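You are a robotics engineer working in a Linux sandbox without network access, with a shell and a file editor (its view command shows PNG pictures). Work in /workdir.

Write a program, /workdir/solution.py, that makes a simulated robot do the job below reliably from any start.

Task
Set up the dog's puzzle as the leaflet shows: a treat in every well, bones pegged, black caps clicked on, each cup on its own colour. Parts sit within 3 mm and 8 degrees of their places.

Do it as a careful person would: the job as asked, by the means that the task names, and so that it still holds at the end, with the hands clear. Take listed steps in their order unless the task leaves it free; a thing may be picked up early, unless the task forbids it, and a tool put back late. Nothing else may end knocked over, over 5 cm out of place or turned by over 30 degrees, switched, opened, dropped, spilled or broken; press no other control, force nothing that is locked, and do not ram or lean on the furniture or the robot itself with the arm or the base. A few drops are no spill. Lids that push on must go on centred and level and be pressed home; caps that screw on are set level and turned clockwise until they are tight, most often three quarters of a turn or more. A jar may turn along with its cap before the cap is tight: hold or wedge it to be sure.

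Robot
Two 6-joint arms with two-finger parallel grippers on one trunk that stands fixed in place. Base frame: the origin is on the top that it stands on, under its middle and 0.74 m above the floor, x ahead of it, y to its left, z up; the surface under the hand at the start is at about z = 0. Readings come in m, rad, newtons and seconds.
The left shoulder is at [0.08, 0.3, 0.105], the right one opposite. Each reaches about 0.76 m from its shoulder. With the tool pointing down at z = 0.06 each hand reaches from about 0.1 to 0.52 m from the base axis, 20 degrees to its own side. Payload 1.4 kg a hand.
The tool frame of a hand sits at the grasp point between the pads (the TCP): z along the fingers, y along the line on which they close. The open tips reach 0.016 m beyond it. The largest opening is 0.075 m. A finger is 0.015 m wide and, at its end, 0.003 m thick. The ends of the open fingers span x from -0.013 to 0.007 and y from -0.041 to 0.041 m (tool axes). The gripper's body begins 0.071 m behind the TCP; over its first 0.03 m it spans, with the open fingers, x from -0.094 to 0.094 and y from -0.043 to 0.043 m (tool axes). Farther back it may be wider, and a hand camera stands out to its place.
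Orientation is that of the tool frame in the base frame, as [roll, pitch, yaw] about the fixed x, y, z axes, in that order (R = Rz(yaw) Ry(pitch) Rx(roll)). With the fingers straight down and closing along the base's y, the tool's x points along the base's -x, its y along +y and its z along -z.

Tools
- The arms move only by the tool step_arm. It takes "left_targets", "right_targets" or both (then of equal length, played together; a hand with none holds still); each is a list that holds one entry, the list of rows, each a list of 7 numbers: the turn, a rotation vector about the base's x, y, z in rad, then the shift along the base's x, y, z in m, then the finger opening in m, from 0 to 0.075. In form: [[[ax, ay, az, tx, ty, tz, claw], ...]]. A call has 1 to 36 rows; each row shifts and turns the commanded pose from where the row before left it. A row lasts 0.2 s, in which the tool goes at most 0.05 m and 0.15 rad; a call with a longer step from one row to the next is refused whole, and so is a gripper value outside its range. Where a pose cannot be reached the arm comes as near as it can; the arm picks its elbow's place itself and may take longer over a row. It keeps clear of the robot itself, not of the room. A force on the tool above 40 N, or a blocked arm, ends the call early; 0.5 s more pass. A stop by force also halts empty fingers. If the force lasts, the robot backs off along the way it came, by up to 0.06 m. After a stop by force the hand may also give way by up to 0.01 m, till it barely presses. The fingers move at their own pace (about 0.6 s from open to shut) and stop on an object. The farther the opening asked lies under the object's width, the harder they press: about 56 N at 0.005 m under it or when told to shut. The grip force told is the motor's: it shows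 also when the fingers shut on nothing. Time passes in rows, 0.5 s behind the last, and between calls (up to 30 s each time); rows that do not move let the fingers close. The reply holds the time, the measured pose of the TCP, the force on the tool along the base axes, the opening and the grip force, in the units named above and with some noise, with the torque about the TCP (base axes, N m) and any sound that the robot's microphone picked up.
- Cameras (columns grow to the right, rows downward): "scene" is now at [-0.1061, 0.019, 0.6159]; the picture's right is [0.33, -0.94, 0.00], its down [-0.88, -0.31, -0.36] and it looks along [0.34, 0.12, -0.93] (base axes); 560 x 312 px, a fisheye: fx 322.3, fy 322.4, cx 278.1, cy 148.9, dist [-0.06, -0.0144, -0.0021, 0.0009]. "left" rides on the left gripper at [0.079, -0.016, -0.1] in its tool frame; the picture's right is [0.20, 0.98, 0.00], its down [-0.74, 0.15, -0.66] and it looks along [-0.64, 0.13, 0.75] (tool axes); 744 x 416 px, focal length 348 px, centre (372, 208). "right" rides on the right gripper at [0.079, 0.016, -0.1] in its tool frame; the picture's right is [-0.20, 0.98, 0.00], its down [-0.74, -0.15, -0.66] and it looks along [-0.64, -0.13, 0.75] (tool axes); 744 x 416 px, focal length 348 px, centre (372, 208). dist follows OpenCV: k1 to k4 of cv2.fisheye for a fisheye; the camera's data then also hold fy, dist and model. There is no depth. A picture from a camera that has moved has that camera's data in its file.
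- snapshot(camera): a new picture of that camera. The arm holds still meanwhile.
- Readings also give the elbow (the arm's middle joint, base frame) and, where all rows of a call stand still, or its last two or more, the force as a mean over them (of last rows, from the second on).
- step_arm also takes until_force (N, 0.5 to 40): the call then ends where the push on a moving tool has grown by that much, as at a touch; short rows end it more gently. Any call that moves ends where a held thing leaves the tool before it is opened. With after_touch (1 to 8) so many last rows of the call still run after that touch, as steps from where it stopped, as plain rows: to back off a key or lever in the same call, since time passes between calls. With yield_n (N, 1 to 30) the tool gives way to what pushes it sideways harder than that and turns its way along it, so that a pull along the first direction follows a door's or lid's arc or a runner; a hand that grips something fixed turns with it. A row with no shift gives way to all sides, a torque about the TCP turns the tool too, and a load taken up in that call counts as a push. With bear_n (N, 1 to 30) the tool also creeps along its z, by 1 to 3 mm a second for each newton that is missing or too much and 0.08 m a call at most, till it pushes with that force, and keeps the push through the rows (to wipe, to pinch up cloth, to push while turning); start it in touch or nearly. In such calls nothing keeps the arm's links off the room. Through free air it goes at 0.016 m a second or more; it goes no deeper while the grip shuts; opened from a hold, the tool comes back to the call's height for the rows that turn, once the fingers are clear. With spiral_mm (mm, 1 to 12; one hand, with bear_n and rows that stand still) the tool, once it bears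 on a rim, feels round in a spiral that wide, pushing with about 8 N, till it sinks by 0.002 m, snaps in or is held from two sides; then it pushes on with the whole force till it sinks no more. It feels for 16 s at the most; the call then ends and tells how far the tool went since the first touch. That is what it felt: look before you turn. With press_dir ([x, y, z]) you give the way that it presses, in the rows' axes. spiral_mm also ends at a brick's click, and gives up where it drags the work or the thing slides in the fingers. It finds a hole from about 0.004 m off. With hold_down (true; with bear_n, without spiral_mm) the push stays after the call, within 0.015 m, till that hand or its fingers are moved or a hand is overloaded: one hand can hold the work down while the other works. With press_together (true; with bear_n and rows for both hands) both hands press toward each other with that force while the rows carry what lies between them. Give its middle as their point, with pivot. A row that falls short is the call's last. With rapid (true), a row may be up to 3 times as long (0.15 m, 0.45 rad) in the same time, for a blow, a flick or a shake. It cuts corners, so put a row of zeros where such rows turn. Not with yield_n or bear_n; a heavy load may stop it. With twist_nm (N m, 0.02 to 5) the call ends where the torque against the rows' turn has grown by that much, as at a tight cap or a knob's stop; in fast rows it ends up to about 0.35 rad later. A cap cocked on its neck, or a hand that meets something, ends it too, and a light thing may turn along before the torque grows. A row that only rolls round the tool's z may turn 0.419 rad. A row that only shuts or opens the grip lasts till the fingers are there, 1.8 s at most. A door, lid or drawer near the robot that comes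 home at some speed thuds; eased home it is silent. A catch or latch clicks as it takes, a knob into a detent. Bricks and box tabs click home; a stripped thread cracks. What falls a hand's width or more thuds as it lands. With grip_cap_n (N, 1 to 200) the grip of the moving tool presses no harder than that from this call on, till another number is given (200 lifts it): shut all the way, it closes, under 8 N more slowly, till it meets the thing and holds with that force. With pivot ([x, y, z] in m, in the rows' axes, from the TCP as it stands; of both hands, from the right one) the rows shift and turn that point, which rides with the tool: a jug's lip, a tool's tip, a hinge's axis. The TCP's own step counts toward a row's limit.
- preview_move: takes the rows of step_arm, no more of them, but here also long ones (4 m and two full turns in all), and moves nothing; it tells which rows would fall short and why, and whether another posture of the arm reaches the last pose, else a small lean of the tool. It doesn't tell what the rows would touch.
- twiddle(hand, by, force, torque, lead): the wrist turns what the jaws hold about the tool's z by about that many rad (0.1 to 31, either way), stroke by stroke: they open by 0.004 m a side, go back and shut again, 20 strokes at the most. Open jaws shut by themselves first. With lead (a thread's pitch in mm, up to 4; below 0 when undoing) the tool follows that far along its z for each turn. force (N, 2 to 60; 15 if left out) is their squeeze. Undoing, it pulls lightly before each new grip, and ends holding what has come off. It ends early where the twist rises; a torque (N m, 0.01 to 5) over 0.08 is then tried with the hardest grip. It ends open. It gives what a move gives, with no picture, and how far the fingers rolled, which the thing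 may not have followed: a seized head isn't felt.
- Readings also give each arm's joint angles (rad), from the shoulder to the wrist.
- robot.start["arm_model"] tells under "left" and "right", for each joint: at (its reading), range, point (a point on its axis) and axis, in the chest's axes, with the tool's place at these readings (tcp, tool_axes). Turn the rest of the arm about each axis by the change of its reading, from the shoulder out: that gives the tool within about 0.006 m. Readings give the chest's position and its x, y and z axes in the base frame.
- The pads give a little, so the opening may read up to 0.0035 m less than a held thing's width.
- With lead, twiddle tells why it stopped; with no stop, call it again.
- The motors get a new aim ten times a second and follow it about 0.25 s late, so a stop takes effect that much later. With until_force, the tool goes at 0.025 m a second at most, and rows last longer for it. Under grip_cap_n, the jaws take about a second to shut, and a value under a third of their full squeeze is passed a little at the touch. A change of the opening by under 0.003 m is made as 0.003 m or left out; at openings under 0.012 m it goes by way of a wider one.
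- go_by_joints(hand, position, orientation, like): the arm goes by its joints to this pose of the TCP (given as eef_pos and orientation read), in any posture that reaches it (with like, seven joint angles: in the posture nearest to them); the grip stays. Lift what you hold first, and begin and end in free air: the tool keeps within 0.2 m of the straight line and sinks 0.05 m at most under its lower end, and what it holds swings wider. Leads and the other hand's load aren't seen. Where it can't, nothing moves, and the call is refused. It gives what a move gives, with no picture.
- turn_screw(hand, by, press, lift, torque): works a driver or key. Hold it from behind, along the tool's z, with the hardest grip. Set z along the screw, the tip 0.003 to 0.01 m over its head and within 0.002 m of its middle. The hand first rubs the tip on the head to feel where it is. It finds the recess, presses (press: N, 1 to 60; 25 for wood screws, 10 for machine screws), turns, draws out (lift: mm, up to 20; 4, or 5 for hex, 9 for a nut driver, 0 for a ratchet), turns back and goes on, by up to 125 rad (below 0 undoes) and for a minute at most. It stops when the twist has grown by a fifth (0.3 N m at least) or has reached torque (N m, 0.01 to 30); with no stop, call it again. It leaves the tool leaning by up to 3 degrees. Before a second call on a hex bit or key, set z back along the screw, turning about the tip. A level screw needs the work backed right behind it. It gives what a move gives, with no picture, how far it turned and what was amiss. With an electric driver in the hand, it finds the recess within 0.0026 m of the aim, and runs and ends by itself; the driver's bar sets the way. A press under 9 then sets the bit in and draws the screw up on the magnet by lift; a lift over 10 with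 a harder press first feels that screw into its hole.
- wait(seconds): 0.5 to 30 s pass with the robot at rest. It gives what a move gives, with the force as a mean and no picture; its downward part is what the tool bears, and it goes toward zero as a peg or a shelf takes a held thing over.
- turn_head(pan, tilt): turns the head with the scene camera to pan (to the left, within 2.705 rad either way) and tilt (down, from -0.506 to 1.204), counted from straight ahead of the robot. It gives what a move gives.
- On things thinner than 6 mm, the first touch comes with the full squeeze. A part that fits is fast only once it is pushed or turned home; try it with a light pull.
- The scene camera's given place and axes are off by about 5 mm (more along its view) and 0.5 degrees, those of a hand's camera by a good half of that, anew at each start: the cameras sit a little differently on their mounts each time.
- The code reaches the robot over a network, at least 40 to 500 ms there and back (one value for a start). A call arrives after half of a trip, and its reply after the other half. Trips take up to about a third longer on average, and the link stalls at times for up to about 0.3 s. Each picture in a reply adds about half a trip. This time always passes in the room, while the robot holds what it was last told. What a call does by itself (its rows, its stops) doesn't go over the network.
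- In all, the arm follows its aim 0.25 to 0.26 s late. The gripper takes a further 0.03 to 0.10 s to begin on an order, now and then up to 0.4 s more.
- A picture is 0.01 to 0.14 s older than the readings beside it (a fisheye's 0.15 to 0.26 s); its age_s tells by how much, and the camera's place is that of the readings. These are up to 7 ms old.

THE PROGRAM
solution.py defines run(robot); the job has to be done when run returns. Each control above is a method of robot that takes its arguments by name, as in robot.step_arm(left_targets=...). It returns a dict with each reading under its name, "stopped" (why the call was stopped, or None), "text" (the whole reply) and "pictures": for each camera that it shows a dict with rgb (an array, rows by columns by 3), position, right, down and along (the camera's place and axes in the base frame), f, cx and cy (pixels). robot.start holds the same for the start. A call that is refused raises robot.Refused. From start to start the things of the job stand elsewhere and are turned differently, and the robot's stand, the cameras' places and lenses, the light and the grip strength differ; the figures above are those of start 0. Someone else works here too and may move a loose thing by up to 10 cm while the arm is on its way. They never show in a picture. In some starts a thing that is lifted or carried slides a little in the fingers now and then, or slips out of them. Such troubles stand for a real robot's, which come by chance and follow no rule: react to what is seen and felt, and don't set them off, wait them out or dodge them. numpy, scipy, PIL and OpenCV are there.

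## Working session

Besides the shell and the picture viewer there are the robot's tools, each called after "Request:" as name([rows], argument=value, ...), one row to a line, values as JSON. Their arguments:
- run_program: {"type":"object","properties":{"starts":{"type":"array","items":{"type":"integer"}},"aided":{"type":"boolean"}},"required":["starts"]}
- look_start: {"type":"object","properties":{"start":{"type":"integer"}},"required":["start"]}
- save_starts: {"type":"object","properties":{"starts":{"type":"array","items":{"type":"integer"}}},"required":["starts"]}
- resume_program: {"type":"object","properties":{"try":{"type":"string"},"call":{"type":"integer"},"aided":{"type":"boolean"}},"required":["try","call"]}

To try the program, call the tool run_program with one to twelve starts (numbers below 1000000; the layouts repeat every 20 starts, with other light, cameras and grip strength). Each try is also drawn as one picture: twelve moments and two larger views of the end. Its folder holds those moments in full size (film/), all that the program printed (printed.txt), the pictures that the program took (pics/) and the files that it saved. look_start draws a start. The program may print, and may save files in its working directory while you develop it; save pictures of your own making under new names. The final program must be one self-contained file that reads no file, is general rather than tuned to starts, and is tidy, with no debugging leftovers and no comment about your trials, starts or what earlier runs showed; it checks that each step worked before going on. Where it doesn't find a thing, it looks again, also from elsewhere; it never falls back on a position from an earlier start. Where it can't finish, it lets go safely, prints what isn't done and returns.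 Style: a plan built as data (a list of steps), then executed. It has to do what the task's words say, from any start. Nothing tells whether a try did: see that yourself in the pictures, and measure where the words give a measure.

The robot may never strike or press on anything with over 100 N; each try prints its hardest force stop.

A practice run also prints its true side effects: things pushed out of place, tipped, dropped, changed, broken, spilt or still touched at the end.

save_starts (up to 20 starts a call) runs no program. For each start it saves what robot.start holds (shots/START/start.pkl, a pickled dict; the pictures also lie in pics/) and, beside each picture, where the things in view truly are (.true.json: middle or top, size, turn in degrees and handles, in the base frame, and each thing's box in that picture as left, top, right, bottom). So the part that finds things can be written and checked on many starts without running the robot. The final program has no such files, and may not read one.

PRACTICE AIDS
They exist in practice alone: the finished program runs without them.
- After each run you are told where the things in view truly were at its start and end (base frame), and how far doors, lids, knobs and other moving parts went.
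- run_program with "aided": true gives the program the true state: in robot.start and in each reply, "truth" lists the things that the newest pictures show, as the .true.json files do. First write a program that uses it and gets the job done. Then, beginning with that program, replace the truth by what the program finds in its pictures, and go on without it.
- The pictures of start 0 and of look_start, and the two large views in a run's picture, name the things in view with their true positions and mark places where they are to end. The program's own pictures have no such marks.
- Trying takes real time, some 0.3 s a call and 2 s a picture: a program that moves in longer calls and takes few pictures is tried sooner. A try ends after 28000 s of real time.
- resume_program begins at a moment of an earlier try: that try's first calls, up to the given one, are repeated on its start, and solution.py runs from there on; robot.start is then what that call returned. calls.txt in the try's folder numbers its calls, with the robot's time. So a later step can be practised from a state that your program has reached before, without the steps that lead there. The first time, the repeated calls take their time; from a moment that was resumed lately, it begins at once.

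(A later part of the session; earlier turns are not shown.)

```bash
cd /workdir; cat src/a_geometry.py src/b_vision.py
```

```text
"""Sets up the dog's puzzle in the leaflet's order: treats, bones, caps, pegs, cups.

The head camera tells roughly where things are, and a few looks at the board calibrate each arm.
The hand cameras then fit a part's outline before it is gripped, in the fingers and on its seat.
Lengths are in m, angles in rad, and a pose is a pair (position, rotation matrix) in the base frame.
"""
from contextlib import suppress
from copy import copy
from dataclasses import dataclass
from functools import partial
from itertools import cycle, islice, permutations, product

import cv2
import numpy as np
from scipy.ndimage import binary_erosion, binary_fill_holes
from scipy.spatial.transform import Rotation

# ---------------------------------------------------------------------------------- geometry

MOST_TROUBLES = 14  #D
def log(*a): pass  #D
def keep(*a, **k): pass  #D
X, Y, Z = np.eye(3)
ORIGIN = np.zeros(3), np.eye(3)


def turn(vector):
    return Rotation.from_rotvec(vector).as_matrix()


def turn_of(matrix):
    return Rotation.from_matrix(matrix).as_rotvec()


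def about_x(a):
    c, s = np.cos(a), np.sin(a)
    return np.array([[1, 0, 0], [0, c, -s], [0, s, c]])


def about_y(a):
    c, s = np.cos(a), np.sin(a)
    return np.array([[c, 0, s], [0, 1, 0], [-s, 0, c]])


def about_z(a):
    c, s = np.cos(a), np.sin(a)
    return np.array([[c, -s, 0], [s, c, 0], [0, 0, 1]])


def norm(v):
    return np.linalg.norm(v, axis=-1)


def dot(a, b):
    return (a * b).sum(-1)


def unit(v):
    return v / (norm(v)[..., None] + 1e-12)


def heading(v):
    return np.arctan2(v[1], v[0])


def level(a):
    """Level unit vectors with the headings a."""
    return np.stack([np.cos(a), np.sin(a), np.zeros_like(a)], -1)


def angle_between(a, b):
    return np.arccos(np.clip(unit(a) @ unit(b), -1, 1))


def swing(a, b):
    """The least rotation that takes direction a to direction b."""
    axis = np.cross(a, b)
    return turn((unit(axis) if norm(axis) > 1e-9 else X) * angle_between(a, b))


def chain(a, b):
    return a[0] + a[1] @ b[0], a[1] @ b[1]


def inverse(a):
    return -a[1].T @ a[0], a[1].T


def carry(pose, points):
    return np.asarray(points) @ pose[1].T + pose[0]


def shifted(pose, by):
    return pose[0] + by, pose[1]


def nudged(pose, step):
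    return pose[0] + step[:3], turn(step[3:]) @ pose[1]


def difference(a, b):
    return np.concatenate([a[0] - b[0], turn_of(a[1] @ b[1].T)])


def axes_along(up):
    """The axes whose z points along up and whose y is level."""
    return about_z(heading(up)) @ about_y(angle_between(up, Z))


def tool_axes(yaw, lean=0.0):
    """Fingers down, the camera facing along yaw; a lean points the fingers the way it faces."""
    return about_z(yaw) @ about_y(np.pi - lean)


# -------------------------------------------------------------------------------- kinematics

SIDE = {"left": 1.0, "right": -1.0}
UPPER_ARM, FOREARM, ELBOW_BEND, WRIST = 0.264, np.hypot(0.245, 0.06), np.arctan2(0.06, 0.245), 0.074
WRIST_TO_TCP = np.array([0.044, 0.0, 0.1663])
JOINT_LOW = np.array([-2.583, -1.536, ELBOW_BEND + 0.15, -1.536, 0.035, -2.059])
JOINT_HIGH = np.array([3.019, 2.059, 3.054, 1.536, 3.107, 2.059])
FULL_GAP = 0.075
TIP = 0.0165
PAD = np.array([-0.002, 0.0, TIP - 0.005])


def arm_base(hand):
    return np.array([0.06, 0.3 * SIDE[hand], 0.105])


def from_arms(points):
    """The level distance from points to the base of the nearer arm."""
    return np.minimum(*(norm((points - arm_base(hand))[..., :2]) for hand in SIDE))


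def links(hand, q):
    """The tool's pose, and a point on and the direction of each joint's axis."""
    s = SIDE[hand]
    base = arm_base(hand)
    r1 = about_z(-s * q[0])
    shoulder = base + 0.02 * r1[:, 0]
    elbow = shoulder + UPPER_ARM * (r1 @ about_y(q[1]))[:, 2]
    r3 = r1 @ about_y(q[1] + q[2] - np.pi / 2)
    wrist = elbow + r3 @ [0.245, 0.0, 0.06]
    r4 = r3 @ about_y(q[3])
    palm = wrist + WRIST * r4[:, 0]
    axes = r4 @ about_z(s * (q[4] - np.pi / 2)) @ about_x(-s * q[5]) @ about_y(np.pi / 2)
    points = np.array([base, shoulder, elbow, wrist, palm, palm])
    directions = np.array([-s * Z, r1[:, 1], r1[:, 1], r1[:, 1], s * r4[:, 2], -s * axes[:, 2]])
    return (palm + axes @ WRIST_TO_TCP, axes), points, directions


def forward(hand, q):
    return links(hand, q)[0]


def solve_joints(hand, pose):
    """The joint angles for a tool pose (or an array of them), elbow up; NaN where the arm is too short."""
    s = SIDE[hand]
    x, y, z = np.moveaxis(pose[0] - pose[1] @ WRIST_TO_TCP - arm_base(hand), -1, 0)
    bearing = np.arctan2(y, x)
    (y_out, y_across, y_up), (z_out, z_across, z_up) = (
        (dot(axis, level(bearing)), dot(axis, level(bearing + np.pi / 2)), axis[..., 2])
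        for axis in (pose[1][..., 1], pose[1][..., 2]))
    pitch, side = np.arctan2(-z_up, z_out), np.arcsin(np.clip(z_across, -1, 1))
    out, up = np.hypot(x, y) - 0.02 - WRIST * np.cos(pitch), z + WRIST * np.sin(pitch)
    cosine = (out**2 + up**2 - UPPER_ARM**2 - FOREARM**2) / (2 * UPPER_ARM * FOREARM)
    fold = np.arccos(np.where(np.abs(cosine) < 1, cosine, np.nan))
    q2 = np.arctan2(out, up) - np.arctan2(FOREARM * np.sin(fold), UPPER_ARM + FOREARM * cosine)
    q3 = fold + ELBOW_BEND
    roll = np.arctan2(y_out * np.sin(pitch) + y_up * np.cos(pitch),
                      y_across * np.cos(side) + (y_up * np.sin(pitch) - y_out * np.cos(pitch)) * np.sin(side))
    return np.stack([-s * bearing, q2, q3, pitch - q2 - q3 + np.pi / 2, np.pi / 2 + s * side, -s * roll], -1)


def joint_margins(q):
    return np.nan_to_num(np.minimum(q - JOINT_LOW, JOINT_HIGH - q), nan=-1.0)


def jacobian(hand, q, point=np.zeros(3)):
    """Shift of a point of the tool and turn of the tool, per joint."""
    pose, points, directions = links(hand, q)
    return np.vstack([np.cross(directions, carry(pose, point) - points).T, directions.T])


def gravity_torques(hand, q):
    pose, points, directions = links(hand, q)
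    masses = [((points[1] + points[2]) / 2, 1.2, 2), ((points[2] + points[3]) / 2, 1.0, 3),
              (points[4], 0.7, 4), (points[4] + pose[1] @ [0.01, 0.0, 0.07], 0.6, 6)]
    torques = np.zeros(6)
    for centre, kg, n in masses:
        lever = centre - points[:n]
        torques[:n] += 9.81 * kg * (lever[:, 0] * directions[:n, 1] - lever[:, 1] * directions[:n, 0])
    return torques


# ------------------------------------------------------------------------ pictures and colours

# name: (middle hue, hue half-width, saturation range, brightness range)
COLOURS = {
    "blue": (211, 18, (0.22, 1.1), (0.10, 1.1)),
    "green": (128, 28, (0.28, 1.1), (0.08, 1.1)),
    "red": (1, 15, (0.33, 1.1), (0.12, 1.1)),
    "yellow": (50, 9, (0.36, 1.1), (0.12, 1.1)),
    "purple": (272, 26, (0.22, 1.1), (0.10, 1.1)),
    "orange": (24, 9, (0.62, 1.1), (0.15, 1.1)),
    "glossy orange": (22, 11, (0.3, 1.1), (0.1, 1.1)),
    "tan": (38, 9, (0.30, 0.90), (0.12, 1.1)),
    "biscuit": (37, 7.5, (0.33, 0.68), (0.12, 1.1)),
    "marrow": (6, 18, (0.30, 1.1), (0.08, 0.70)),
    "white": (0, 999, (-1, 0.22), (0.42, 1.1)),
    "ivory": (0, 999, (-1, 0.25), (0.27, 1.1)),
    "black": (0, 999, (-1, 0.30), (-1, 0.36)),
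    "glossy black": (0, 999, (-1, 0.58), (-1, 0.38)),
    "grey": (0, 999, (-1, 0.28), (-1, 0.52)),
    "dark": (0, 999, (-1, 1.1), (-1, 0.42)),
    "warm": (32, 18, (0.2, 1.1), (0.12, 1.1)),
    "wood": (30, 11, (0.16, 0.72), (0.12, 1.1)),
    "neutral": (0, 999, (-1, 0.25), (0.14, 1.1)),
    "any": (0, 999, (-1, 1.1), (-1, 1.1)),
}
COLOUR_INDEX = {name: i for i, name in enumerate(COLOURS)}
COLOUR_TABLE = np.array([[h, w, *s, *v] for h, w, s, v in COLOURS.values()], np.float32)
# By how much a part differs in hue, saturation and log brightness from a ground of a like colour.
CONTRASTS = {"white": (np.inf, np.inf, 0.3), "ivory": (np.inf, np.inf, 0.3),
             "black": (np.inf, np.inf, -0.5), "glossy black": (np.inf, np.inf, -0.3),
             "tan": (6, 0.2, np.inf), "biscuit": (6, 0.2, np.inf), "glossy orange": (-12, 0.25, np.inf)}
CONTRAST = np.array([CONTRASTS.get(name, (np.inf,) * 3) for name in COLOURS], np.float32)
CLEAR_STEP = np.array([{"tan": 8, "glossy black": 11}.get(name, 14) for name in COLOURS], np.float32)


def to_hsv(rgb):
    return cv2.cvtColor(np.float32(rgb).reshape(1, -1, 3) / 255, cv2.COLOR_RGB2HSV).reshape(rgb.shape)


def glare(brightness):
    """How far a colour's strongest channel is into its limit, from 0 to 1."""
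    return np.clip((brightness - 0.92) / 0.08, 0, 1)


def likeness(hsv, colour):
    """How well colours match a named colour (or an array of colour numbers), from 0 to 1.

    Glare makes a colour paler, and moves its hue toward the nearest of yellow, cyan and magenta.
    """
    row = COLOUR_TABLE[COLOUR_INDEX[colour] if isinstance(colour, str) else colour]
    hue, width, s_low, s_high, v_low, v_high = np.moveaxis(row, -1, 0)
    h, s, v = np.moveaxis(hsv, -1, 0)
    drift, paling = 6 * glare(v) * np.sign(60 - hue % 120), 0.15 * glare(v)
    inside = np.minimum.reduce([(width + np.abs(drift) - np.abs((h - hue - drift + 180) % 360 - 180)) / 6,
                                (s + paling - s_low) / 0.1, (s_high - s) / 0.1, (v - v_low) / 0.1, (v_high - v) / 0.1])
    return np.clip(inside + 0.5, 0, 1)


def sample(image, pixels):
    flat = np.float32(pixels).reshape(-1, pixels.shape[-2], 2)
    values = cv2.remap(image, flat, None, cv2.INTER_LINEAR, borderMode=cv2.BORDER_REPLICATE)
    return values.reshape(pixels.shape[:-1] + image.shape[2:])


class View:
    """A picture, the pose of its camera, and a mask of the pixels that the robot hides."""

    def __init__(self, picture, pose=None):
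        self.rgb = cv2.GaussianBlur(np.float32(picture["rgb"]), (0, 0), 0.6)
        self.hsv = to_hsv(self.rgb)
        axes = np.array([picture["right"], picture["down"], picture["along"]]).T
        self.pose = pose or (np.array(picture["position"]), turn(turn_of(axes)))
        self.focal = np.array([picture["f"], picture.get("fy", picture["f"])])
        self.centre = np.array([picture["cx"], picture["cy"]]) - 0.5
        self.fisheye = [*picture["dist"][::-1], 1.0] if "dist" in picture else None
        self.hidden = np.zeros(self.rgb.shape[:2], np.uint8)

    def project(self, points):
        local = (np.asarray(points) - self.pose[0]) @ self.pose[1]
        if self.fisheye is None:
            scale = 1 / np.maximum(local[..., 2], 0.005)
        else:
            radius = norm(local[..., :2]) + 1e-9
            angle = np.minimum(np.arctan2(radius, local[..., 2]), 1.5)
            scale = angle * np.polyval(self.fisheye, angle**2) / radius
        return local[..., :2] * scale[..., None] * self.focal + self.centre

    def on_plane(self, pixels, height):
        """Where the rays through pixels meet a level plane."""
        flat = (np.asarray(pixels, float) - self.centre) / self.focal
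        if self.fisheye is not None:
            angle = radius = norm(flat) + 1e-9
            for _ in range(8):
                angle = radius / np.polyval(self.fisheye, angle**2)
            flat = flat * (np.tan(angle) / radius)[..., None]
        rays = np.concatenate([flat, np.ones_like(flat[..., :1])], -1) @ self.pose[1].T
        return self.pose[0] + rays * (height - self.pose[0][2]) / np.minimum(rays[..., 2:], -0.05)

    def seen_from(self, pose):
        """A copy with another pose and a mask of its own."""
        other = copy(self)
        other.pose, other.hidden = pose, self.hidden.copy()
        return other

    def balanced(self, gains):
        """A copy with the colour channels scaled, but for those at their limit."""
        other = self.seen_from(self.pose)
        other.rgb = self.rgb * (np.float32(gains) + glare(self.rgb / 255) * (1 - np.float32(gains)))
        other.hsv = to_hsv(other.rgb)
        return other

    def hide(self, points, margin=0):
        """Masks the hull of the points."""
        hull = cv2.convexHull(np.int32(np.clip(self.project(points), -5000, 5000).round()))
        cv2.fillConvexPoly(self.hidden, hull, 1)
        if margin:
            cv2.polylines(self.hidden, [hull], True, 1, 2 * margin)

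    def hide_line(self, points):
        """Masks a closed line."""
        cv2.polylines(self.hidden, [np.int32(np.clip(self.project(points), -5000, 5000).round())], True, 1, 3)

    def shows(self, pixels, border=4):
        size = np.array(self.hidden.shape[::-1])
        column, row = np.moveaxis(np.clip(pixels.round(), 0, size - 1).astype(int), -1, 0)
        return ((pixels >= border) & (pixels < size - border)).all(-1) & (self.hidden[row, column] == 0)


# ------------------------------------------------------------------------------ outline fitting

def edge(points, tangents, outward, inner, outer="any"):
    """Outline samples: point, tangent, outward direction, and the colours inside and outside."""
    columns = np.broadcast_arrays(points, tangents, outward)
    colours = np.tile([COLOUR_INDEX[inner], COLOUR_INDEX[outer]], (len(points), 1))
    return np.hstack([*columns, colours])


def line(a, b, outward, count, inner, outer="any"):
    a, b = np.array(a, float), np.array(b, float)
    points = a + np.outer((np.arange(count) + 0.5) / count, b - a)
    return edge(points, unit(b - a), np.array(outward, float), inner, outer)


def circle(centre, radius, count, inner, outer="any"):
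    outward = level((np.arange(count) + 0.5) * 2 * np.pi / count)
    return edge(np.array(centre) + radius * outward, np.cross(Z, outward), outward, inner, outer)


def behind_column(points, eye, foot, radius, height):
    """Which points an upright cylinder hides from the eye."""
    rays = eye - points
    offset = points[:, :2] - foot[:2]
    a, b = (rays[:, :2] ** 2).sum(1) + 1e-12, (rays[:, :2] * offset).sum(1)
    root = b**2 - a * ((offset**2).sum(1) - radius**2)
    half = np.sqrt(np.maximum(root, 0))
    enter, leave = np.maximum((-b - half) / a, 0), (-b + half) / a
    return ((root > 0) & (leave > 0) & (points[:, 2] + enter * rays[:, 2] < foot[2] + height)
            & (points[:, 2] + leave * rays[:, 2] > foot[2]))


def cast(view, outline, pose):
    """The samples of an outline that a view shows: points, pixels, outward normals, colours."""
    samples = outline(carry(inverse(pose), view.pose[0]))
    points = carry(pose, samples[:, :3])
    pixels = view.project(points)
    along, out = (view.project(points + 1e-4 * samples[:, i:i + 3] @ pose[1].T) - pixels for i in (3, 6))
    normals = unit(along[:, ::-1] * [1, -1])
    normals *= np.where((normals * out).sum(1) < 0, -1, 1)[:, None]
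    seen = view.shows(pixels)
    return points[seen], pixels[seen], normals[seen], samples[seen, 9:].astype(int)


def stands_out(inside, outside, colour, strict=0.6):
    """How well a colour passes for that of a part which stands out from its ground, from 0 to 1."""
    change = inside - outside
    change[..., 2] = np.log((inside[..., 2] + 0.02) / (outside[..., 2] + 0.02))
    contrast = np.clip((change / CONTRAST[colour]).sum(-1), -0.5, 1)
    return likeness(inside, colour) * np.maximum(1 - strict * likeness(outside, colour) * (1 - contrast), 0)


def edge_strength(before, after, inside, outside, colours):
    """Colour step between two sides of an edge, and how well the sides have the right colours."""
    inner, outer = colours[:, :1], colours[:, 1:]
    match = np.where(outer == COLOUR_INDEX["any"], stands_out(inside, outside, inner),
                     likeness(inside, inner) * likeness(outside, outer))
    return norm(after - before), match


def find_edges(view, pixels, normals, colours, reach):
    """How far along its normal each sample's edge lies, and how clear it is (0 to 1)."""
    offsets = np.arange(-reach - 3.5, reach + 3.6, 0.5)
    across = pixels[:, None] + normals[:, None] * offsets[:, None]
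    rgb = sample(view.rgb, across)
    hsv = to_hsv(rgb)
    step, match = edge_strength(rgb[:, 3:-7], rgb[:, 7:-3], hsv[:, :-10], hsv[:, 10:], colours)
    offsets = offsets[5:-5]
    peak = np.zeros(step.shape, bool)
    peak[:, 1:-1] = (step[:, 1:-1] >= step[:, :-2]) & (step[:, 1:-1] > step[:, 2:])
    clear = peak * view.shows(across[:, 5:-5], border=0) * match * step**2 / (step**2 + CLEAR_STEP[colours[:, :1]] ** 2)
    best = np.clip((clear * step**0.3 * np.exp(-0.5 * (offsets / reach) ** 2)).argmax(1), 2, len(offsets) - 3)
    rows = np.arange(len(best))
    a, b, c = (step[rows, best + i] for i in (-2, 0, 2))
    fine = np.clip((a - c) / (2 * np.minimum(a - 2 * b + c, -1e-6)), -1, 1)
    return offsets[best] + fine, clear[rows, best]


@dataclass
class Fit:
    pose: tuple
    score: float = 0.0
    count: int = 0
    information: np.ndarray = None


def spread(*sigmas):
    """The information matrix of independent errors."""
    return np.diag(1 / np.array(sigmas, float) ** 2)


def fit_outline(views, outline, pose, information, reaches, prior=None):
    """Moves a pose till the outline lies on the edges in the views, held loosely to a prior."""
    prior = prior or pose
    fit = Fit(pose)
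    for reach in reaches:
        rows, offsets, clear = [], [], []
        for view in views:
            points, pixels, normals, colours = cast(view, outline, pose)
            if len(points):
                offset, clarity = find_edges(view, pixels, normals, colours, reach)
                slope = np.stack([((view.project(points + 1e-5 * a) - pixels) * normals).sum(1) / 1e-5
                                  for a in (X, Y, Z)], 1)
                rows.append(np.hstack([slope, np.cross(points - pose[0], slope)]))
                offsets.append(offset)
                clear.append(clarity)
        if sum(map(len, rows)) < 10:
            return Fit(pose)
        rows, offsets, clear = np.vstack(rows), np.concatenate(offsets), np.concatenate(clear)
        step = np.zeros(6)
        for width in (reach / 2, reach / 3, reach / 4):
            weights = clear / (1 + ((offsets - rows @ step) / width) ** 2) / max(1.0, reach / 3) ** 2
            seen = (rows.T * weights) @ rows
            step = np.linalg.solve(seen + information,
                                   (rows.T * weights) @ offsets - information @ difference(pose, prior))
        pose = nudged(pose, step)
        agree = clear * np.exp(-0.5 * ((offsets - rows @ step) / 0.8) ** 2)
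        fit = Fit(pose, agree.mean(), len(agree), seen)
    return fit


def camera_seen(view, fit, known):
    """The camera's true pose and its covariance, from the fit of a thing whose pose is known."""
    camera = chain(known, chain(inverse(fit.pose), view.pose))
    lever = np.eye(6)
    lever[:3, 3:] = np.cross(np.eye(3), camera[0] - known[0]).T
    return camera, lever @ np.linalg.inv(fit.information + np.eye(6)) @ lever.T


def search_shifts(view, outline, pose, span, stride=2.0):
    """Scores the outline at shifts within span pixels; gives the shifts and their scores."""
    _, pixels, normals, colours = cast(view, outline, pose)
    steps = np.arange(-span, span + 0.1, stride)
    shifts = np.stack(np.meshgrid(steps, steps), -1).reshape(-1, 2)
    if len(pixels) < 10:
        return shifts, np.zeros(len(shifts))
    thin = slice(None, None, 1 + len(pixels) // 160)
    depth = np.clip(norm(pixels.std(0)) / 5, 1.3, 2.5)
    pixels, normals, colours = pixels[thin, None] + shifts, normals[thin, None], colours[thin]
    before, after = (sample(view.rgb, pixels + side * normals) for side in (-depth, depth))
    step, match = edge_strength(before, after, to_hsv(before), to_hsv(after), colours)
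    seen = view.shows(pixels)
    return shifts, (seen * match * step**2 / (step**2 + 25.0**2)).sum(0) / (0.7 * seen.sum(0) + 0.3 * len(seen))


# ------------------------------------------------------------------------- the board and the hand

MAT_TOP, BOARD_TOP = 0.009, 0.039
MAT_GREY = np.array([0.9, 1.0, 0.97])
PEG_STANDS = np.array([[-0.036, -0.2, 0.0], [-0.036, -0.26, 0.0]])     # fixed on the mat, in its frame
STAND_RADIUS, STAND_TOP = 0.0115, 0.025
BOARD_HALF = np.array([0.09, 0.14])
RINGS = [np.array([-0.052, y, 0.0]) for y in (0.102, 0.034, -0.034, -0.102)]
POSTS = [np.array([0.052, y, 0.0]) for y in (0.068, -0.068)]
BONE_WELLS = [post + Y * side for post in POSTS for side in (0.036, -0.036)]
PEG_HOLES = [post - X * 0.032 for post in POSTS]
RING_RADIUS, COLLAR_RADIUS, COLLAR_HEIGHT = 0.026, 0.0175, 0.0074
WELL_RADIUS, HOLE_RADIUS, CHAMFER = 0.01258, 0.00435, 0.00125
POST_RADIUS, POST_HEIGHT = 0.0051, 0.036
CUP_COLOURS = ("purple", "yellow", "red", "green")


def board_outline(ring_colours):
    def outline(eye):
        parts = []
        for ring, colour in zip(RINGS, ring_colours):
            rim = circle(ring + Z * 0.0001, RING_RADIUS, 48, colour, "blue")
            parts.append(rim[~behind_column(rim[:, :3], eye, ring, COLLAR_RADIUS + 0.001, COLLAR_HEIGHT + 0.001)])
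        holes = [(well, WELL_RADIUS, 32) for well in BONE_WELLS] + [(hole, HOLE_RADIUS, 16) for hole in PEG_HOLES]
        for centre, radius, count in holes:
            rim = circle(centre, radius, count, "dark", "blue")
            rays = eye - rim[:, :3]
            near = (rays * rim[:, 6:9]).sum(1) > rays[:, 2]
            rim[:, :3] += CHAMFER * np.where(near[:, None], rim[:, 6:9], -Z)
            parts.append(rim)
        for post in POSTS:
            for side in (-1, 1):
                out = level(heading(eye - post) + side * np.arccos(min(POST_RADIUS / norm((eye - post)[:2]), 1)))
                foot = post + POST_RADIUS * out
                parts.append(line(foot + Z * 0.002, foot + Z * (POST_HEIGHT - 0.003), out, 14, "white"))
        corners = [np.append(BOARD_HALF * signs, 0) for signs in ((1, 1), (-1, 1), (-1, -1), (1, -1))]
        for a, b in zip(corners, corners[1:] + corners[:1]):
            parts.append(line(a, b, np.cross(b - a, Z), 40, "blue"))
        return np.vstack(parts)
    return outline


FOOT_CORNER = np.array([0.0347, 0.1005, 0.003])


def feet_outline(_):
    """The inner ends of the plates on which the arms stand."""
    parts = []
    for hand, side in SIDE.items():
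        front, back = (arm_base(hand) * [1, 1, 0] + FOOT_CORNER * [ahead, -side, 1] for ahead in (1, -1))
        for a, b, outward in ((front, back, -side * Y), (front, front + side * 0.045 * Y, X),
                              (back, back + side * 0.045 * Y, -X)):
            parts.append(line(a + 0.1 * (b - a), b - 0.1 * (b - a), outward, 16, "grey", "wood"))
    return np.vstack(parts)


# Corners of a finger in the tool frame; y counts outward from its pad.
PAD_TIP_NEAR, PAD_TIP_FAR = np.array([0.0052, 0.0005, TIP]), np.array([-0.0079, 0.0005, TIP])
PAD_ROOT_NEAR, PAD_ROOT_FAR = np.array([0.0052, 0.0005, -0.0395]), np.array([-0.0478, 0.0005, -0.0395])
BACK_TIP, BACK_KINK = np.array([0.0052, 0.0033, TIP]), np.array([0.0067, 0.0073, -0.0129])
BACK_ROOT, BACK_HEEL = np.array([0.0067, 0.0225, -0.0495]), np.array([0.0067, 0.026, -0.07])
CAMERA_MOUNT = {"left": (np.array([0.079, -0.016, -0.1]), turn([-0.5996, -0.488, 1.3036])),
                "right": (np.array([0.079, 0.016, -0.1]), turn([-0.5147, -0.6322, 1.6899]))}


def on_finger(points, side, gap):
    return (np.array(points) + Y * gap / 2) * [1, side, 1]


def finger_outline(gap):
    def outline(eye):
        parts = []
        for side in (1, -1):
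            edges = [(BACK_TIP, BACK_KINK, Y, 12), (BACK_KINK, BACK_ROOT, Y, 20), (PAD_TIP_NEAR, BACK_TIP, Z, 3)]
            if side * eye[1] < gap / 2 - 0.002:
                edges += [(PAD_TIP_FAR, PAD_ROOT_FAR, -X, 24), (PAD_TIP_FAR, PAD_TIP_NEAR, Z, 6)]
            else:
                edges += [(PAD_TIP_NEAR, PAD_ROOT_NEAR, -Y, 24)]
            for a, b, outward, count in edges:
                trim = unit(b - a) * 0.001 + (b - a) * 0.05
                a, b = on_finger([a + trim, b - trim - (b - a) * 0.08 * (count > 12)], side, gap)
                parts.append(line(a, b, outward * [1, side, 1], count, "grey"))
        return np.vstack(parts)
    return outline


def hide_fingers(view, pose, gap):
    far_kink = BACK_KINK * [0, 1, 1] - X * 0.025
    end = [PAD_TIP_NEAR, PAD_TIP_FAR, BACK_TIP, BACK_KINK, far_kink, PAD_ROOT_NEAR, PAD_ROOT_FAR]
    root = [BACK_KINK, far_kink, BACK_ROOT, BACK_HEEL, PAD_ROOT_FAR, PAD_ROOT_NEAR - Z * 0.04]
    for side, piece in product((1, -1), (end, root)):
        view.hide(carry(pose, on_finger(piece, side, gap)), margin=2)
    view.hide(carry(pose, list(product((0.007, -0.06), (-0.06, 0.06), (-0.06, -0.09)))), margin=2)
```

```bash
cd /workdir; cat src/bb_shapes.py src/c_arm.py
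```

```text
# ----------------------------------------------------------------------------------- the parts

class Shape:
    """A solid made of lofts (stacks of closed rings), with round marks on its faces."""
    VOXEL = 0.0005
    STRIDES = np.array([0.0015, 0.003, 0.005, 0.008, 0.012, 0.017, 0.023, 0.03])

    def __init__(self, colour, lofts, marks=(), glossy=False, spacing=0.0014):
        self.colour = colour
        self.corners = np.vstack([loft.reshape(-1, 3) for loft in lofts])
        self.low, self.high = self.corners.min(0), self.corners.max(0)
        edges = [part for loft in lofts for part in self.loft_edges(loft, spacing)]
        for centre, radius, inner in marks:
            facing = np.tile(Z * np.sign(centre[2] - self.low[2] - 0.001), (24, 1))
            edges.append(np.hstack([circle(centre, radius, 24, inner, colour), facing, -facing]))
        self.edges = np.vstack(edges)
        self.mark = self.edges[:, 10] == COLOUR_INDEX[colour]
        self.rim = glossy & (self.edges[:, 16] == 1)
        self.crease = self.rim | (np.abs(dot(self.edges[:, 11:14], self.edges[:, 14:])) < 0.3)
        self.solid = np.zeros(self.voxel(self.high)[::-1] + 2, np.uint8)
        for loft, layer in product(lofts, range(len(self.solid))):
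            z, heights = self.low[2] + (layer - 1) * self.VOXEL, loft[:, 0, 2]
            if heights[0] <= z <= heights[-1]:
                ring = np.array([np.interp(z, heights, v) for v in loft.reshape(len(loft), -1).T]).reshape(-1, 3)
                cv2.fillPoly(self.solid[layer], [np.int32(self.voxel(ring)[:, :2])], 1)
        self.solid = binary_erosion(self.solid, iterations=2)

    def voxel(self, points):
        return np.round((points - self.low) / self.VOXEL).astype(int) + 1

    def loft_edges(self, loft, spacing):
        ahead = np.roll(loft, -1, 1)
        sides = unit(np.cross(ahead[:-1] - loft[:-1], loft[1:] - loft[:-1]))
        faces = np.concatenate([[0 * loft[0] - Z], sides, [0 * loft[0] + Z]])
        for edges in ((loft, ahead, faces[:-1], faces[1:]), (loft[:-1], loft[1:], np.roll(sides, 1, 1), sides)):
            starts, ends, a, b = (v.reshape(-1, 3) for v in edges)
            counts = np.diff(np.round(np.cumsum(norm(ends - starts)) / spacing), prepend=0).astype(int)
            i = np.repeat(np.arange(len(counts)), counts)
            parts = np.concatenate([(np.arange(n) + 0.5) / n for n in counts])[:, None]
            samples = edge(starts[i] + (ends - starts)[i] * parts, unit(ends - starts)[i], unit(a + b)[i], self.colour)
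            yield np.hstack([samples, a[i], b[i]])

    def __call__(self, eye):
        """The outline as seen from an eye: silhouettes, sharp creases and marks."""
        rays = eye - self.edges[:, :3]
        a, b = dot(rays, self.edges[:, 11:14]) > 0, dot(rays, self.edges[:, 14:]) > 0
        chosen = np.where(self.mark, dot(unit(rays), self.edges[:, 11:14]) > 0.25, (a != b) | (a & self.crease))
        samples = self.edges[chosen, :11]
        samples[(a & b & self.rim)[chosen], 9] = COLOUR_INDEX["any"]
        samples[(a & b)[chosen], 10] = COLOUR_INDEX[self.colour]
        cells = self.voxel(samples[:, None, :3] + unit(rays[chosen])[:, None] * self.STRIDES[:, None])
        x, y, z = np.moveaxis(np.clip(cells, 0, np.array(self.solid.shape[::-1]) - 1), -1, 0)
        return samples[~self.solid[z, y, x].any(1)]


def turned(*profile, facets=40):
    """The loft of a round solid from its (radius, height) profile in mm."""
    return np.array([r * level(np.arange(facets) * 2 * np.pi / facets) + Z * z for r, z in profile]) / 1000


def bone_plate(half_width=15.35, lobe=(10.0, 48.7, 12.0), tab=(42.4, 10.6), thickness=7.0):
    across, along, radius = lobe
    arc = np.linspace(-np.arccos((half_width - across) / radius), np.arccos(-across / radius), 22)
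    quarter = [across, along, 0] + radius * level(arc)
    half = np.vstack([quarter, quarter[-2::-1] * [-1, 1, 1], [[-half_width, tab[1], 0], [-tab[0], tab[1], 0]]])
    ring = np.vstack([half, half[::-1] * [1, -1, 1]])
    return np.array([ring - Z * 12, ring + Z * (thickness - 12)]) / 1000


@dataclass(eq=False)
class Kind:
    """A kind of part. Its frame sits in the middle of its height, with z up its axis."""
    name: str
    shape: Shape
    width: float            # across the place where it is gripped
    floor: float            # how far down its axis the fingertips go, gripping from above
    waist: tuple            # where on its axis it is gripped from below, and its width there
    squeeze: float          # N
    bulk: list              # drums that hold it (centre, radius, half height), the gripped one first
    round: bool = True
    reversible: bool = False

    @property
    def half(self):
        return self.shape.high[2]


TAB_HOLE = np.array([-0.032, 0.0, -0.005])
TREAT = Kind("treat", Shape("tan", [turned((9.8, -9), (11, -7.8), (11, 7.8), (9.8, 9))],
                            [(Z * z, 0.006, "marrow") for z in (-0.009, 0.009)]),
             0.022, -0.003, (-0.002, 0.022), 6.0, [(Z * 0, 0.011, 0.009)], reversible=True)
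BONE = Kind("bone", Shape("ivory", [bone_plate(), turned((11.9, -5), (11.9, 12))],
                          [(Z * 0.012, 0.0053, "dark"), (TAB_HOLE, 0.0044, "dark")]),
            0.024, -0.002, (0.004, 0.024), 25.0,
            [(Z * 0.0035, 0.012, 0.0085), (TAB_HOLE - Z * 0.0035, 0.014, 0.0035)]
            + [(Y * y - Z * 0.0085, radius, 0.0035)
               for y, radius in ((-0.047, 0.023), (-0.02, 0.018), (0, 0.018), (0.02, 0.018), (0.047, 0.023))],
            round=False)
CAP = Kind("cap", Shape("glossy black", [turned((10.7, -9), (11.5, -8.2), (11.5, 7), (10.9, 8.4), (9.5, 9))],
                        [(Z * -0.009, 0.0052, "dark")]),
           0.023, -0.005, (-0.002, 0.023), 40.0, [(Z * 0, 0.0115, 0.009)])
PEG_LOFT = turned((3.2, -19), (3.8, -18.4), (3.8, -2), (6.8, -1.99), (8.9, 0.2), (8.9, 15.9), (8, 18.1), (5.8, 19))
PEG = Kind("peg", Shape("glossy orange", [PEG_LOFT]),
           0.018, 0.003, (0.008, 0.018), 25.0, [(Z * 0.008, 0.009, 0.011), (Z * -0.011, 0.004, 0.008)])
CUP_LOFT = turned((22, -21), (22, -10.2), (18.2, -2.5), (16.1, 19.5), (14.8, 21), facets=56)
CUPS = {colour: Kind(f"{colour} cup", Shape(colour, [CUP_LOFT], glossy=True),
                     0.035, 0.003, (-0.0145, 0.044), 12.0, [(Z * 0.009, 0.018, 0.012), (Z * -0.012, 0.022, 0.009)])
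        for colour in CUP_COLOURS}
KIT = {TREAT: 8, BONE: 2, CAP: 2, PEG: 2, **{cup: 1 for cup in CUPS.values()}}


@dataclass(eq=False)
class Part:
    kind: Kind
    pose: tuple
    score: float = 0.0
    doubt: float = 0.008    # how far off the pose may be
    sag: float = 0.0        # how much lower it is in the eyes of the arm that last looked at it

    @property
    def tilt(self):
        return angle_between(self.pose[1][:, 2], Z)

    @property
    def firm(self):
        """Whether it is surely there, and not just a shadow or a knot in the wood."""
        return self.doubt < 0.006 or self.score > (0.85 if self.kind in (TREAT, CAP) else 0.5)

    def columns(self):
        """Upright columns (x, y, radius, top, firmness) that hold the part."""
        up, flat = abs(np.cos(self.tilt)), np.sin(self.tilt)
        return [[*centre[:2], min(radius + half * flat, np.hypot(radius, half)) + self.doubt / 2,
                 centre[2] + half * up + radius * flat, self.firm]
                for middle, radius, half in self.kind.bulk for centre in [carry(self.pose, middle)]]


def resting(kind, place, axes):
    """The pose of a part that has these axes and whose lowest point is at the place's height."""
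    return place - Z * (kind.shape.corners @ axes[2]).min(), axes


def lying(kind, yaw):
    """The axes of a part on its side, with its top toward yaw."""
    return about_z(yaw) @ about_y(np.pi / 2 + 0.11 * (kind in CUPS.values()))


# ----------------------------------------------------------------------------------- the arms

class Trouble(Exception):
    """A step went wrong in a way that another look and another try may mend."""


class NoWay(Trouble):
    """An arm can't get somewhere; it hasn't moved."""


class Calibration:
    """Where an arm's tool truly is, from its readings.

    The unknowns are the joints' zero errors, their sag under gravity, the hand camera's mount,
    and how far the board lies from where it is taken to be.
    """
    ZERO, SAG, MOUNT, STAND = slice(0, 6), slice(6, 12), slice(12, 18), slice(18, 21)
    USUAL = np.concatenate([np.zeros(6), [0, 0.0012, 0.003, 0.008, 0.012, 0], np.zeros(9)])
    PRIOR = spread(*[0.03] * 6, 1e-5, 0.001, 0.003, 0.008, 0.015, 0.005,
                   *[0.003] * 3, *[0.005] * 3, 0.005, 0.005, 0.0008)
    SCATTER = np.diag([0.0004] * 3 + [0.0015] * 3) ** 2

    def __init__(self, hand):
        self.hand = hand
        self.values = self.USUAL.copy()
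        self.information = self.PRIOR
        self.sightings = []
        self.mount_seen = []

    @property
    def mount(self):
        return nudged(CAMERA_MOUNT[self.hand], self.values[self.MOUNT])

    def joint_errors(self, q):
        return self.values[self.ZERO] + self.values[self.SAG] * gravity_torques(self.hand, q)

    def tool(self, q):
        return shifted(forward(self.hand, q + self.joint_errors(q)), self.values[self.STAND])

    def joints(self, pose):
        """The readings at which the tool truly has this pose."""
        q = solve_joints(self.hand, shifted(pose, -self.values[self.STAND]))
        return q - self.joint_errors(q - self.values[self.ZERO])

    def slopes(self, q):
        """How the camera's pose changes with each unknown."""
        by_joint = jacobian(self.hand, q, self.mount[0])
        by_mount = np.kron(np.eye(2), self.tool(q)[1])
        return np.hstack([by_joint, by_joint * gravity_torques(self.hand, q), by_mount, np.eye(6, 3)])

    def update(self):
        for _ in range(3):
            lhs, rhs = self.PRIOR.copy(), self.PRIOR @ (self.USUAL - self.values)
            for mount, doubt in self.mount_seen:
                weight = np.linalg.inv(doubt)
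                lhs[self.MOUNT, self.MOUNT] += weight
                rhs[self.MOUNT] += weight @ difference(mount, self.mount)
            for q, camera, doubt in self.sightings:
                miss = difference(camera, chain(self.tool(q), self.mount))
                rows, weight = self.slopes(q), np.linalg.inv(doubt + self.SCATTER)
                weight /= (1 + miss @ weight @ miss / 40) ** (len(self.sightings) > 5)
                lhs += rows.T @ weight @ rows
                rhs += rows.T @ weight @ miss
            self.values = self.values + np.linalg.solve(lhs, rhs)
            self.information = lhs


class Arm:
    """Moves one arm to true poses. Friction leaves each joint behind its aim, so the aim leads."""
    LIMIT_MARGIN = 0.04

    def __init__(self, robot, hand):
        self.robot, self.hand = robot, hand
        self.calibration = Calibration(hand)
        self.lead = np.array([[-0.009, -0.022, -0.019, -0.014, -0.012, -0.011],
                              [0.009, 0.017, 0.013, 0.012, 0.013, 0.011]])
        self.opening = FULL_GAP
        self.gains = 1.0        # the camera's white balance
        self.held = None
        self.heard = ""
        self.adrift = False     # whether a push or a stop has left the aim unknown
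        self.refused = []       # postures that it couldn't get to
        self.read(robot.start)
        self.aim = self.q.copy()

    def read(self, reply):
        axes = Rotation.from_euler("xyz", reply[f"{self.hand}_orientation"]).as_matrix()
        q = solve_joints(self.hand, (np.array(reply[f"{self.hand}_eef_pos"]), axes))
        self.q = np.delete(reply[f"{self.hand}_joint angles"], 2) if np.isnan(q).any() else q
        self.gap = reply[f"{self.hand}_finger_gap"]
        self.force = np.array(reply[f"{self.hand}_force"])  #D
        self.heard += str(reply.get("heard", ""))
        self.reply = reply

    @property
    def pose(self):
        return self.calibration.tool(self.q)

    def joints(self, pose, spare=0.0):
        """The readings for a true pose, or None where it is out of reach."""
        q = self.calibration.joints(pose)
        return q if joint_margins(q).min() > self.LIMIT_MARGIN + spare else None

    def play(self, rows, **options):
        """Plays rows of a shift and a turn each."""
        for first in range(0, len(rows), 36):
            call = [[float(v) for v in (*row[3:], *row[:3], self.opening)] for row in rows[first:first + 36]]
            self.read(self.robot.step_arm(**{f"{self.hand}_targets": [call]}, **options))
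            if self.reply["stopped"] or "out of reach" in self.reply["text"]:
                self.adrift = True
                self.refused += [self.q] * ("out of reach" in self.reply["text"])
                raise Trouble(f"the {self.hand} arm stopped: {self.reply['stopped'] or 'out of reach'}")

    def send(self, aims):
        """Plays joint aims, one a row."""
        poses = [forward(self.hand, q) for q in [self.aim, *aims]]
        rows = []
        for a, b in zip(poses, poses[1:]):
            step = difference(b, a)
            pieces = int(np.ceil(max(norm(step[:3]) / 0.048, norm(step[3:]) / 0.145, 1e-9)))
            rows += [step / pieces] * pieces
        self.play(rows)
        self.aim = np.array(aims[-1])

    def follow(self, path):
        """Goes through joint readings, one a row, and leaves each aim where friction holds the joint best."""
        start, aim, at, aims = self.q, self.aim, self.q, []
        sense, travel = np.zeros(6), np.zeros(6)
        needed = np.ptp([start, *path], axis=0) > 0.0015
        for q in path:
            moves = needed & (np.abs(q - at) > 0.0008)
            new_sense = np.where(moves, np.sign(q - at), sense)
            travel = np.where(new_sense == sense, travel, 0) + moves * np.abs(q - at)
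            sense = new_sense
            lead = np.where(sense > 0, self.lead[1], self.lead[0])
            if not aims:
                aims.append(np.where(moves, at + 0.7 * lead, aim))
            aim = np.where(moves, q + lead, aim)
            at = np.where(moves, q, at)
            aims.append(aim)
        self.send(aims + [aim] * 4 + [at + self.lead.mean(0)])
        for j in np.flatnonzero(travel > 0.0008):
            side = int(sense[j] > 0)
            lead = np.clip((aim[j] - self.q[j]) * sense[j], 0.002, 0.045) * sense[j]
            self.lead[side, j] += 0.6 * (lead - self.lead[side, j])

    def sweep(self, stops):
        """Goes by its joints through the stops, easing in and out."""
        stops = np.array([self.q, *stops])
        lengths = [max(norm(difference(forward(self.hand, a), forward(self.hand, b))[:3]) / 0.035,
                       np.abs(a - b).max() / 0.11, 1e-3) for a, b in zip(stops, stops[1:])]
        marks = np.concatenate([[0], np.cumsum(lengths)])
        count = int(np.ceil(marks[-1])) + 2
        pace = np.minimum(np.minimum(np.arange(count) + 0.7, np.arange(count)[::-1] + 0.4), 2)
        at = np.cumsum(pace) / pace.sum() * marks[-1]
        self.follow(np.stack([np.interp(at, marks, stops[:, j]) for j in range(6)], 1))

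    def slide(self, pose, pace=0.008):
        """Goes in a straight line to a true pose, at pace metres a row."""
        start = self.pose
        step = difference(pose, start)
        count = int(np.ceil(max(norm(step[:3]) / pace, norm(step[3:]) / 0.08, 1e-9)))
        path = [self.calibration.joints(nudged(start, step * part)) for part in np.arange(1, count + 1) / count]
        if joint_margins(np.array(path)).min() < 0.02:
            raise Trouble(f"a pose is out of the {self.hand} arm's reach")
        self.follow(path)

    def settle(self, pose, point=PAD, within=0.0005):
        """Slides to a true pose, and trims the joints that best bring a point of the tool home."""
        weights = np.array([1, 1, 0.6, 0.07, 0.07, 0.05])
        if norm(difference(pose, self.pose) * weights) > 0.002:
            self.slide(pose)
        for _ in range(3):
            miss = difference(chain(pose, (point, np.eye(3))), chain(self.pose, (point, np.eye(3)))) * weights
            log('   settle', miss[:3] / weights[:3] * 1000, np.degrees(miss[3:] / weights[3:]))  #D
            slopes, options = jacobian(self.hand, self.q, point) * weights[:, None], []
            for chosen in np.array(list(product((0, 1), repeat=6))):
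                change = np.linalg.lstsq(slopes * chosen, miss, rcond=1e-3)[0]
                scatter = norm(slopes.T) * chosen * (0.0016 + 0.1 * np.abs(change))
                options.append((norm(np.append(miss - slopes @ change, scatter)), change))
            left, change = min(options, key=lambda option: option[0])
            if norm(miss) < within or left > 0.9 * norm(miss):
                return
            self.follow([self.q + change])

    def as_read(self, shift):
        """A true shift of the tool, as the readings would tell it."""
        slopes = jacobian(self.hand, self.q + self.calibration.joint_errors(self.q))
        return jacobian(self.hand, self.q) @ np.linalg.solve(slopes, np.append(shift, np.zeros(3)))

    def bear(self, force, rows, sideways=np.zeros(3), **options):
        """Lets the tool creep straight down till it pushes with the force."""
        self.adrift = True
        try:
            self.play([self.as_read(sideways) / rows] * rows, bear_n=force,
                      press_dir=self.as_read(-Z)[:3].tolist(), **options)
        except Trouble as trouble:
            log('   bear:', trouble)  #D
            if "spiral_mm" not in options:
                raise
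        log('   bear', force, options, self.force, self.reply['text'].split('head pan, tilt')[1].split('\n', 1)[1:])  #D

    def rise(self, height):
        """Goes straight up. If the aim is unknown, it is then set afresh."""
        if not self.adrift:
            return self.slide(shifted(self.pose, Z * height))
        goal = self.pose[0][2] + height
        with suppress(Trouble):
            for _ in range(3):
                left = goal - self.pose[0][2]
                if left > 0.006:
                    rows = int(left / 0.008) + 2
                    self.play([self.as_read(Z * (left + 0.006)) / rows] * rows)
        self.aim = self.q + self.lead.mean(0)
        position, axes = forward(self.hand, self.aim)
        self.read(self.robot.go_by_joints(hand=self.hand, position=position.tolist(),
                                          orientation=Rotation.from_matrix(axes).as_euler("xyz").tolist(),
                                          like=list(self.reply[f"{self.hand}_joint angles"])))
        self.adrift = False
        log('   resync', 'short %.1f' % ((goal - self.pose[0][2]) * 1000), self.lead.ravel() * 1000)  #D

    def set_fingers(self, opening, rows=3, **options):
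        self.opening = float(np.clip(opening, 0, FULL_GAP))
        self.play([np.zeros(6)] * rows, **options)

    def look(self):
        picture = self.robot.snapshot(camera=self.hand)["pictures"][self.hand]
        view = View(picture, chain(self.pose, self.calibration.mount)).balanced(self.gains)
        hide_fingers(view, self.pose, self.gap)
        return view

    def fit_mount(self, view):
        """Learns the camera's mount from where the empty fingers show in a view."""
        own = copy(view)
        own.pose, own.hidden = self.calibration.mount, np.zeros_like(view.hidden)
        fit = fit_outline([own], finger_outline(self.gap), ORIGIN, spread(*[0.004] * 3, *[0.005] * 3), (12, 8, 5, 3, 2))
        if fit.score > 0.35:
            self.calibration.mount_seen.append(camera_seen(own, fit, ORIGIN))
            self.calibration.update()
        return fit
```

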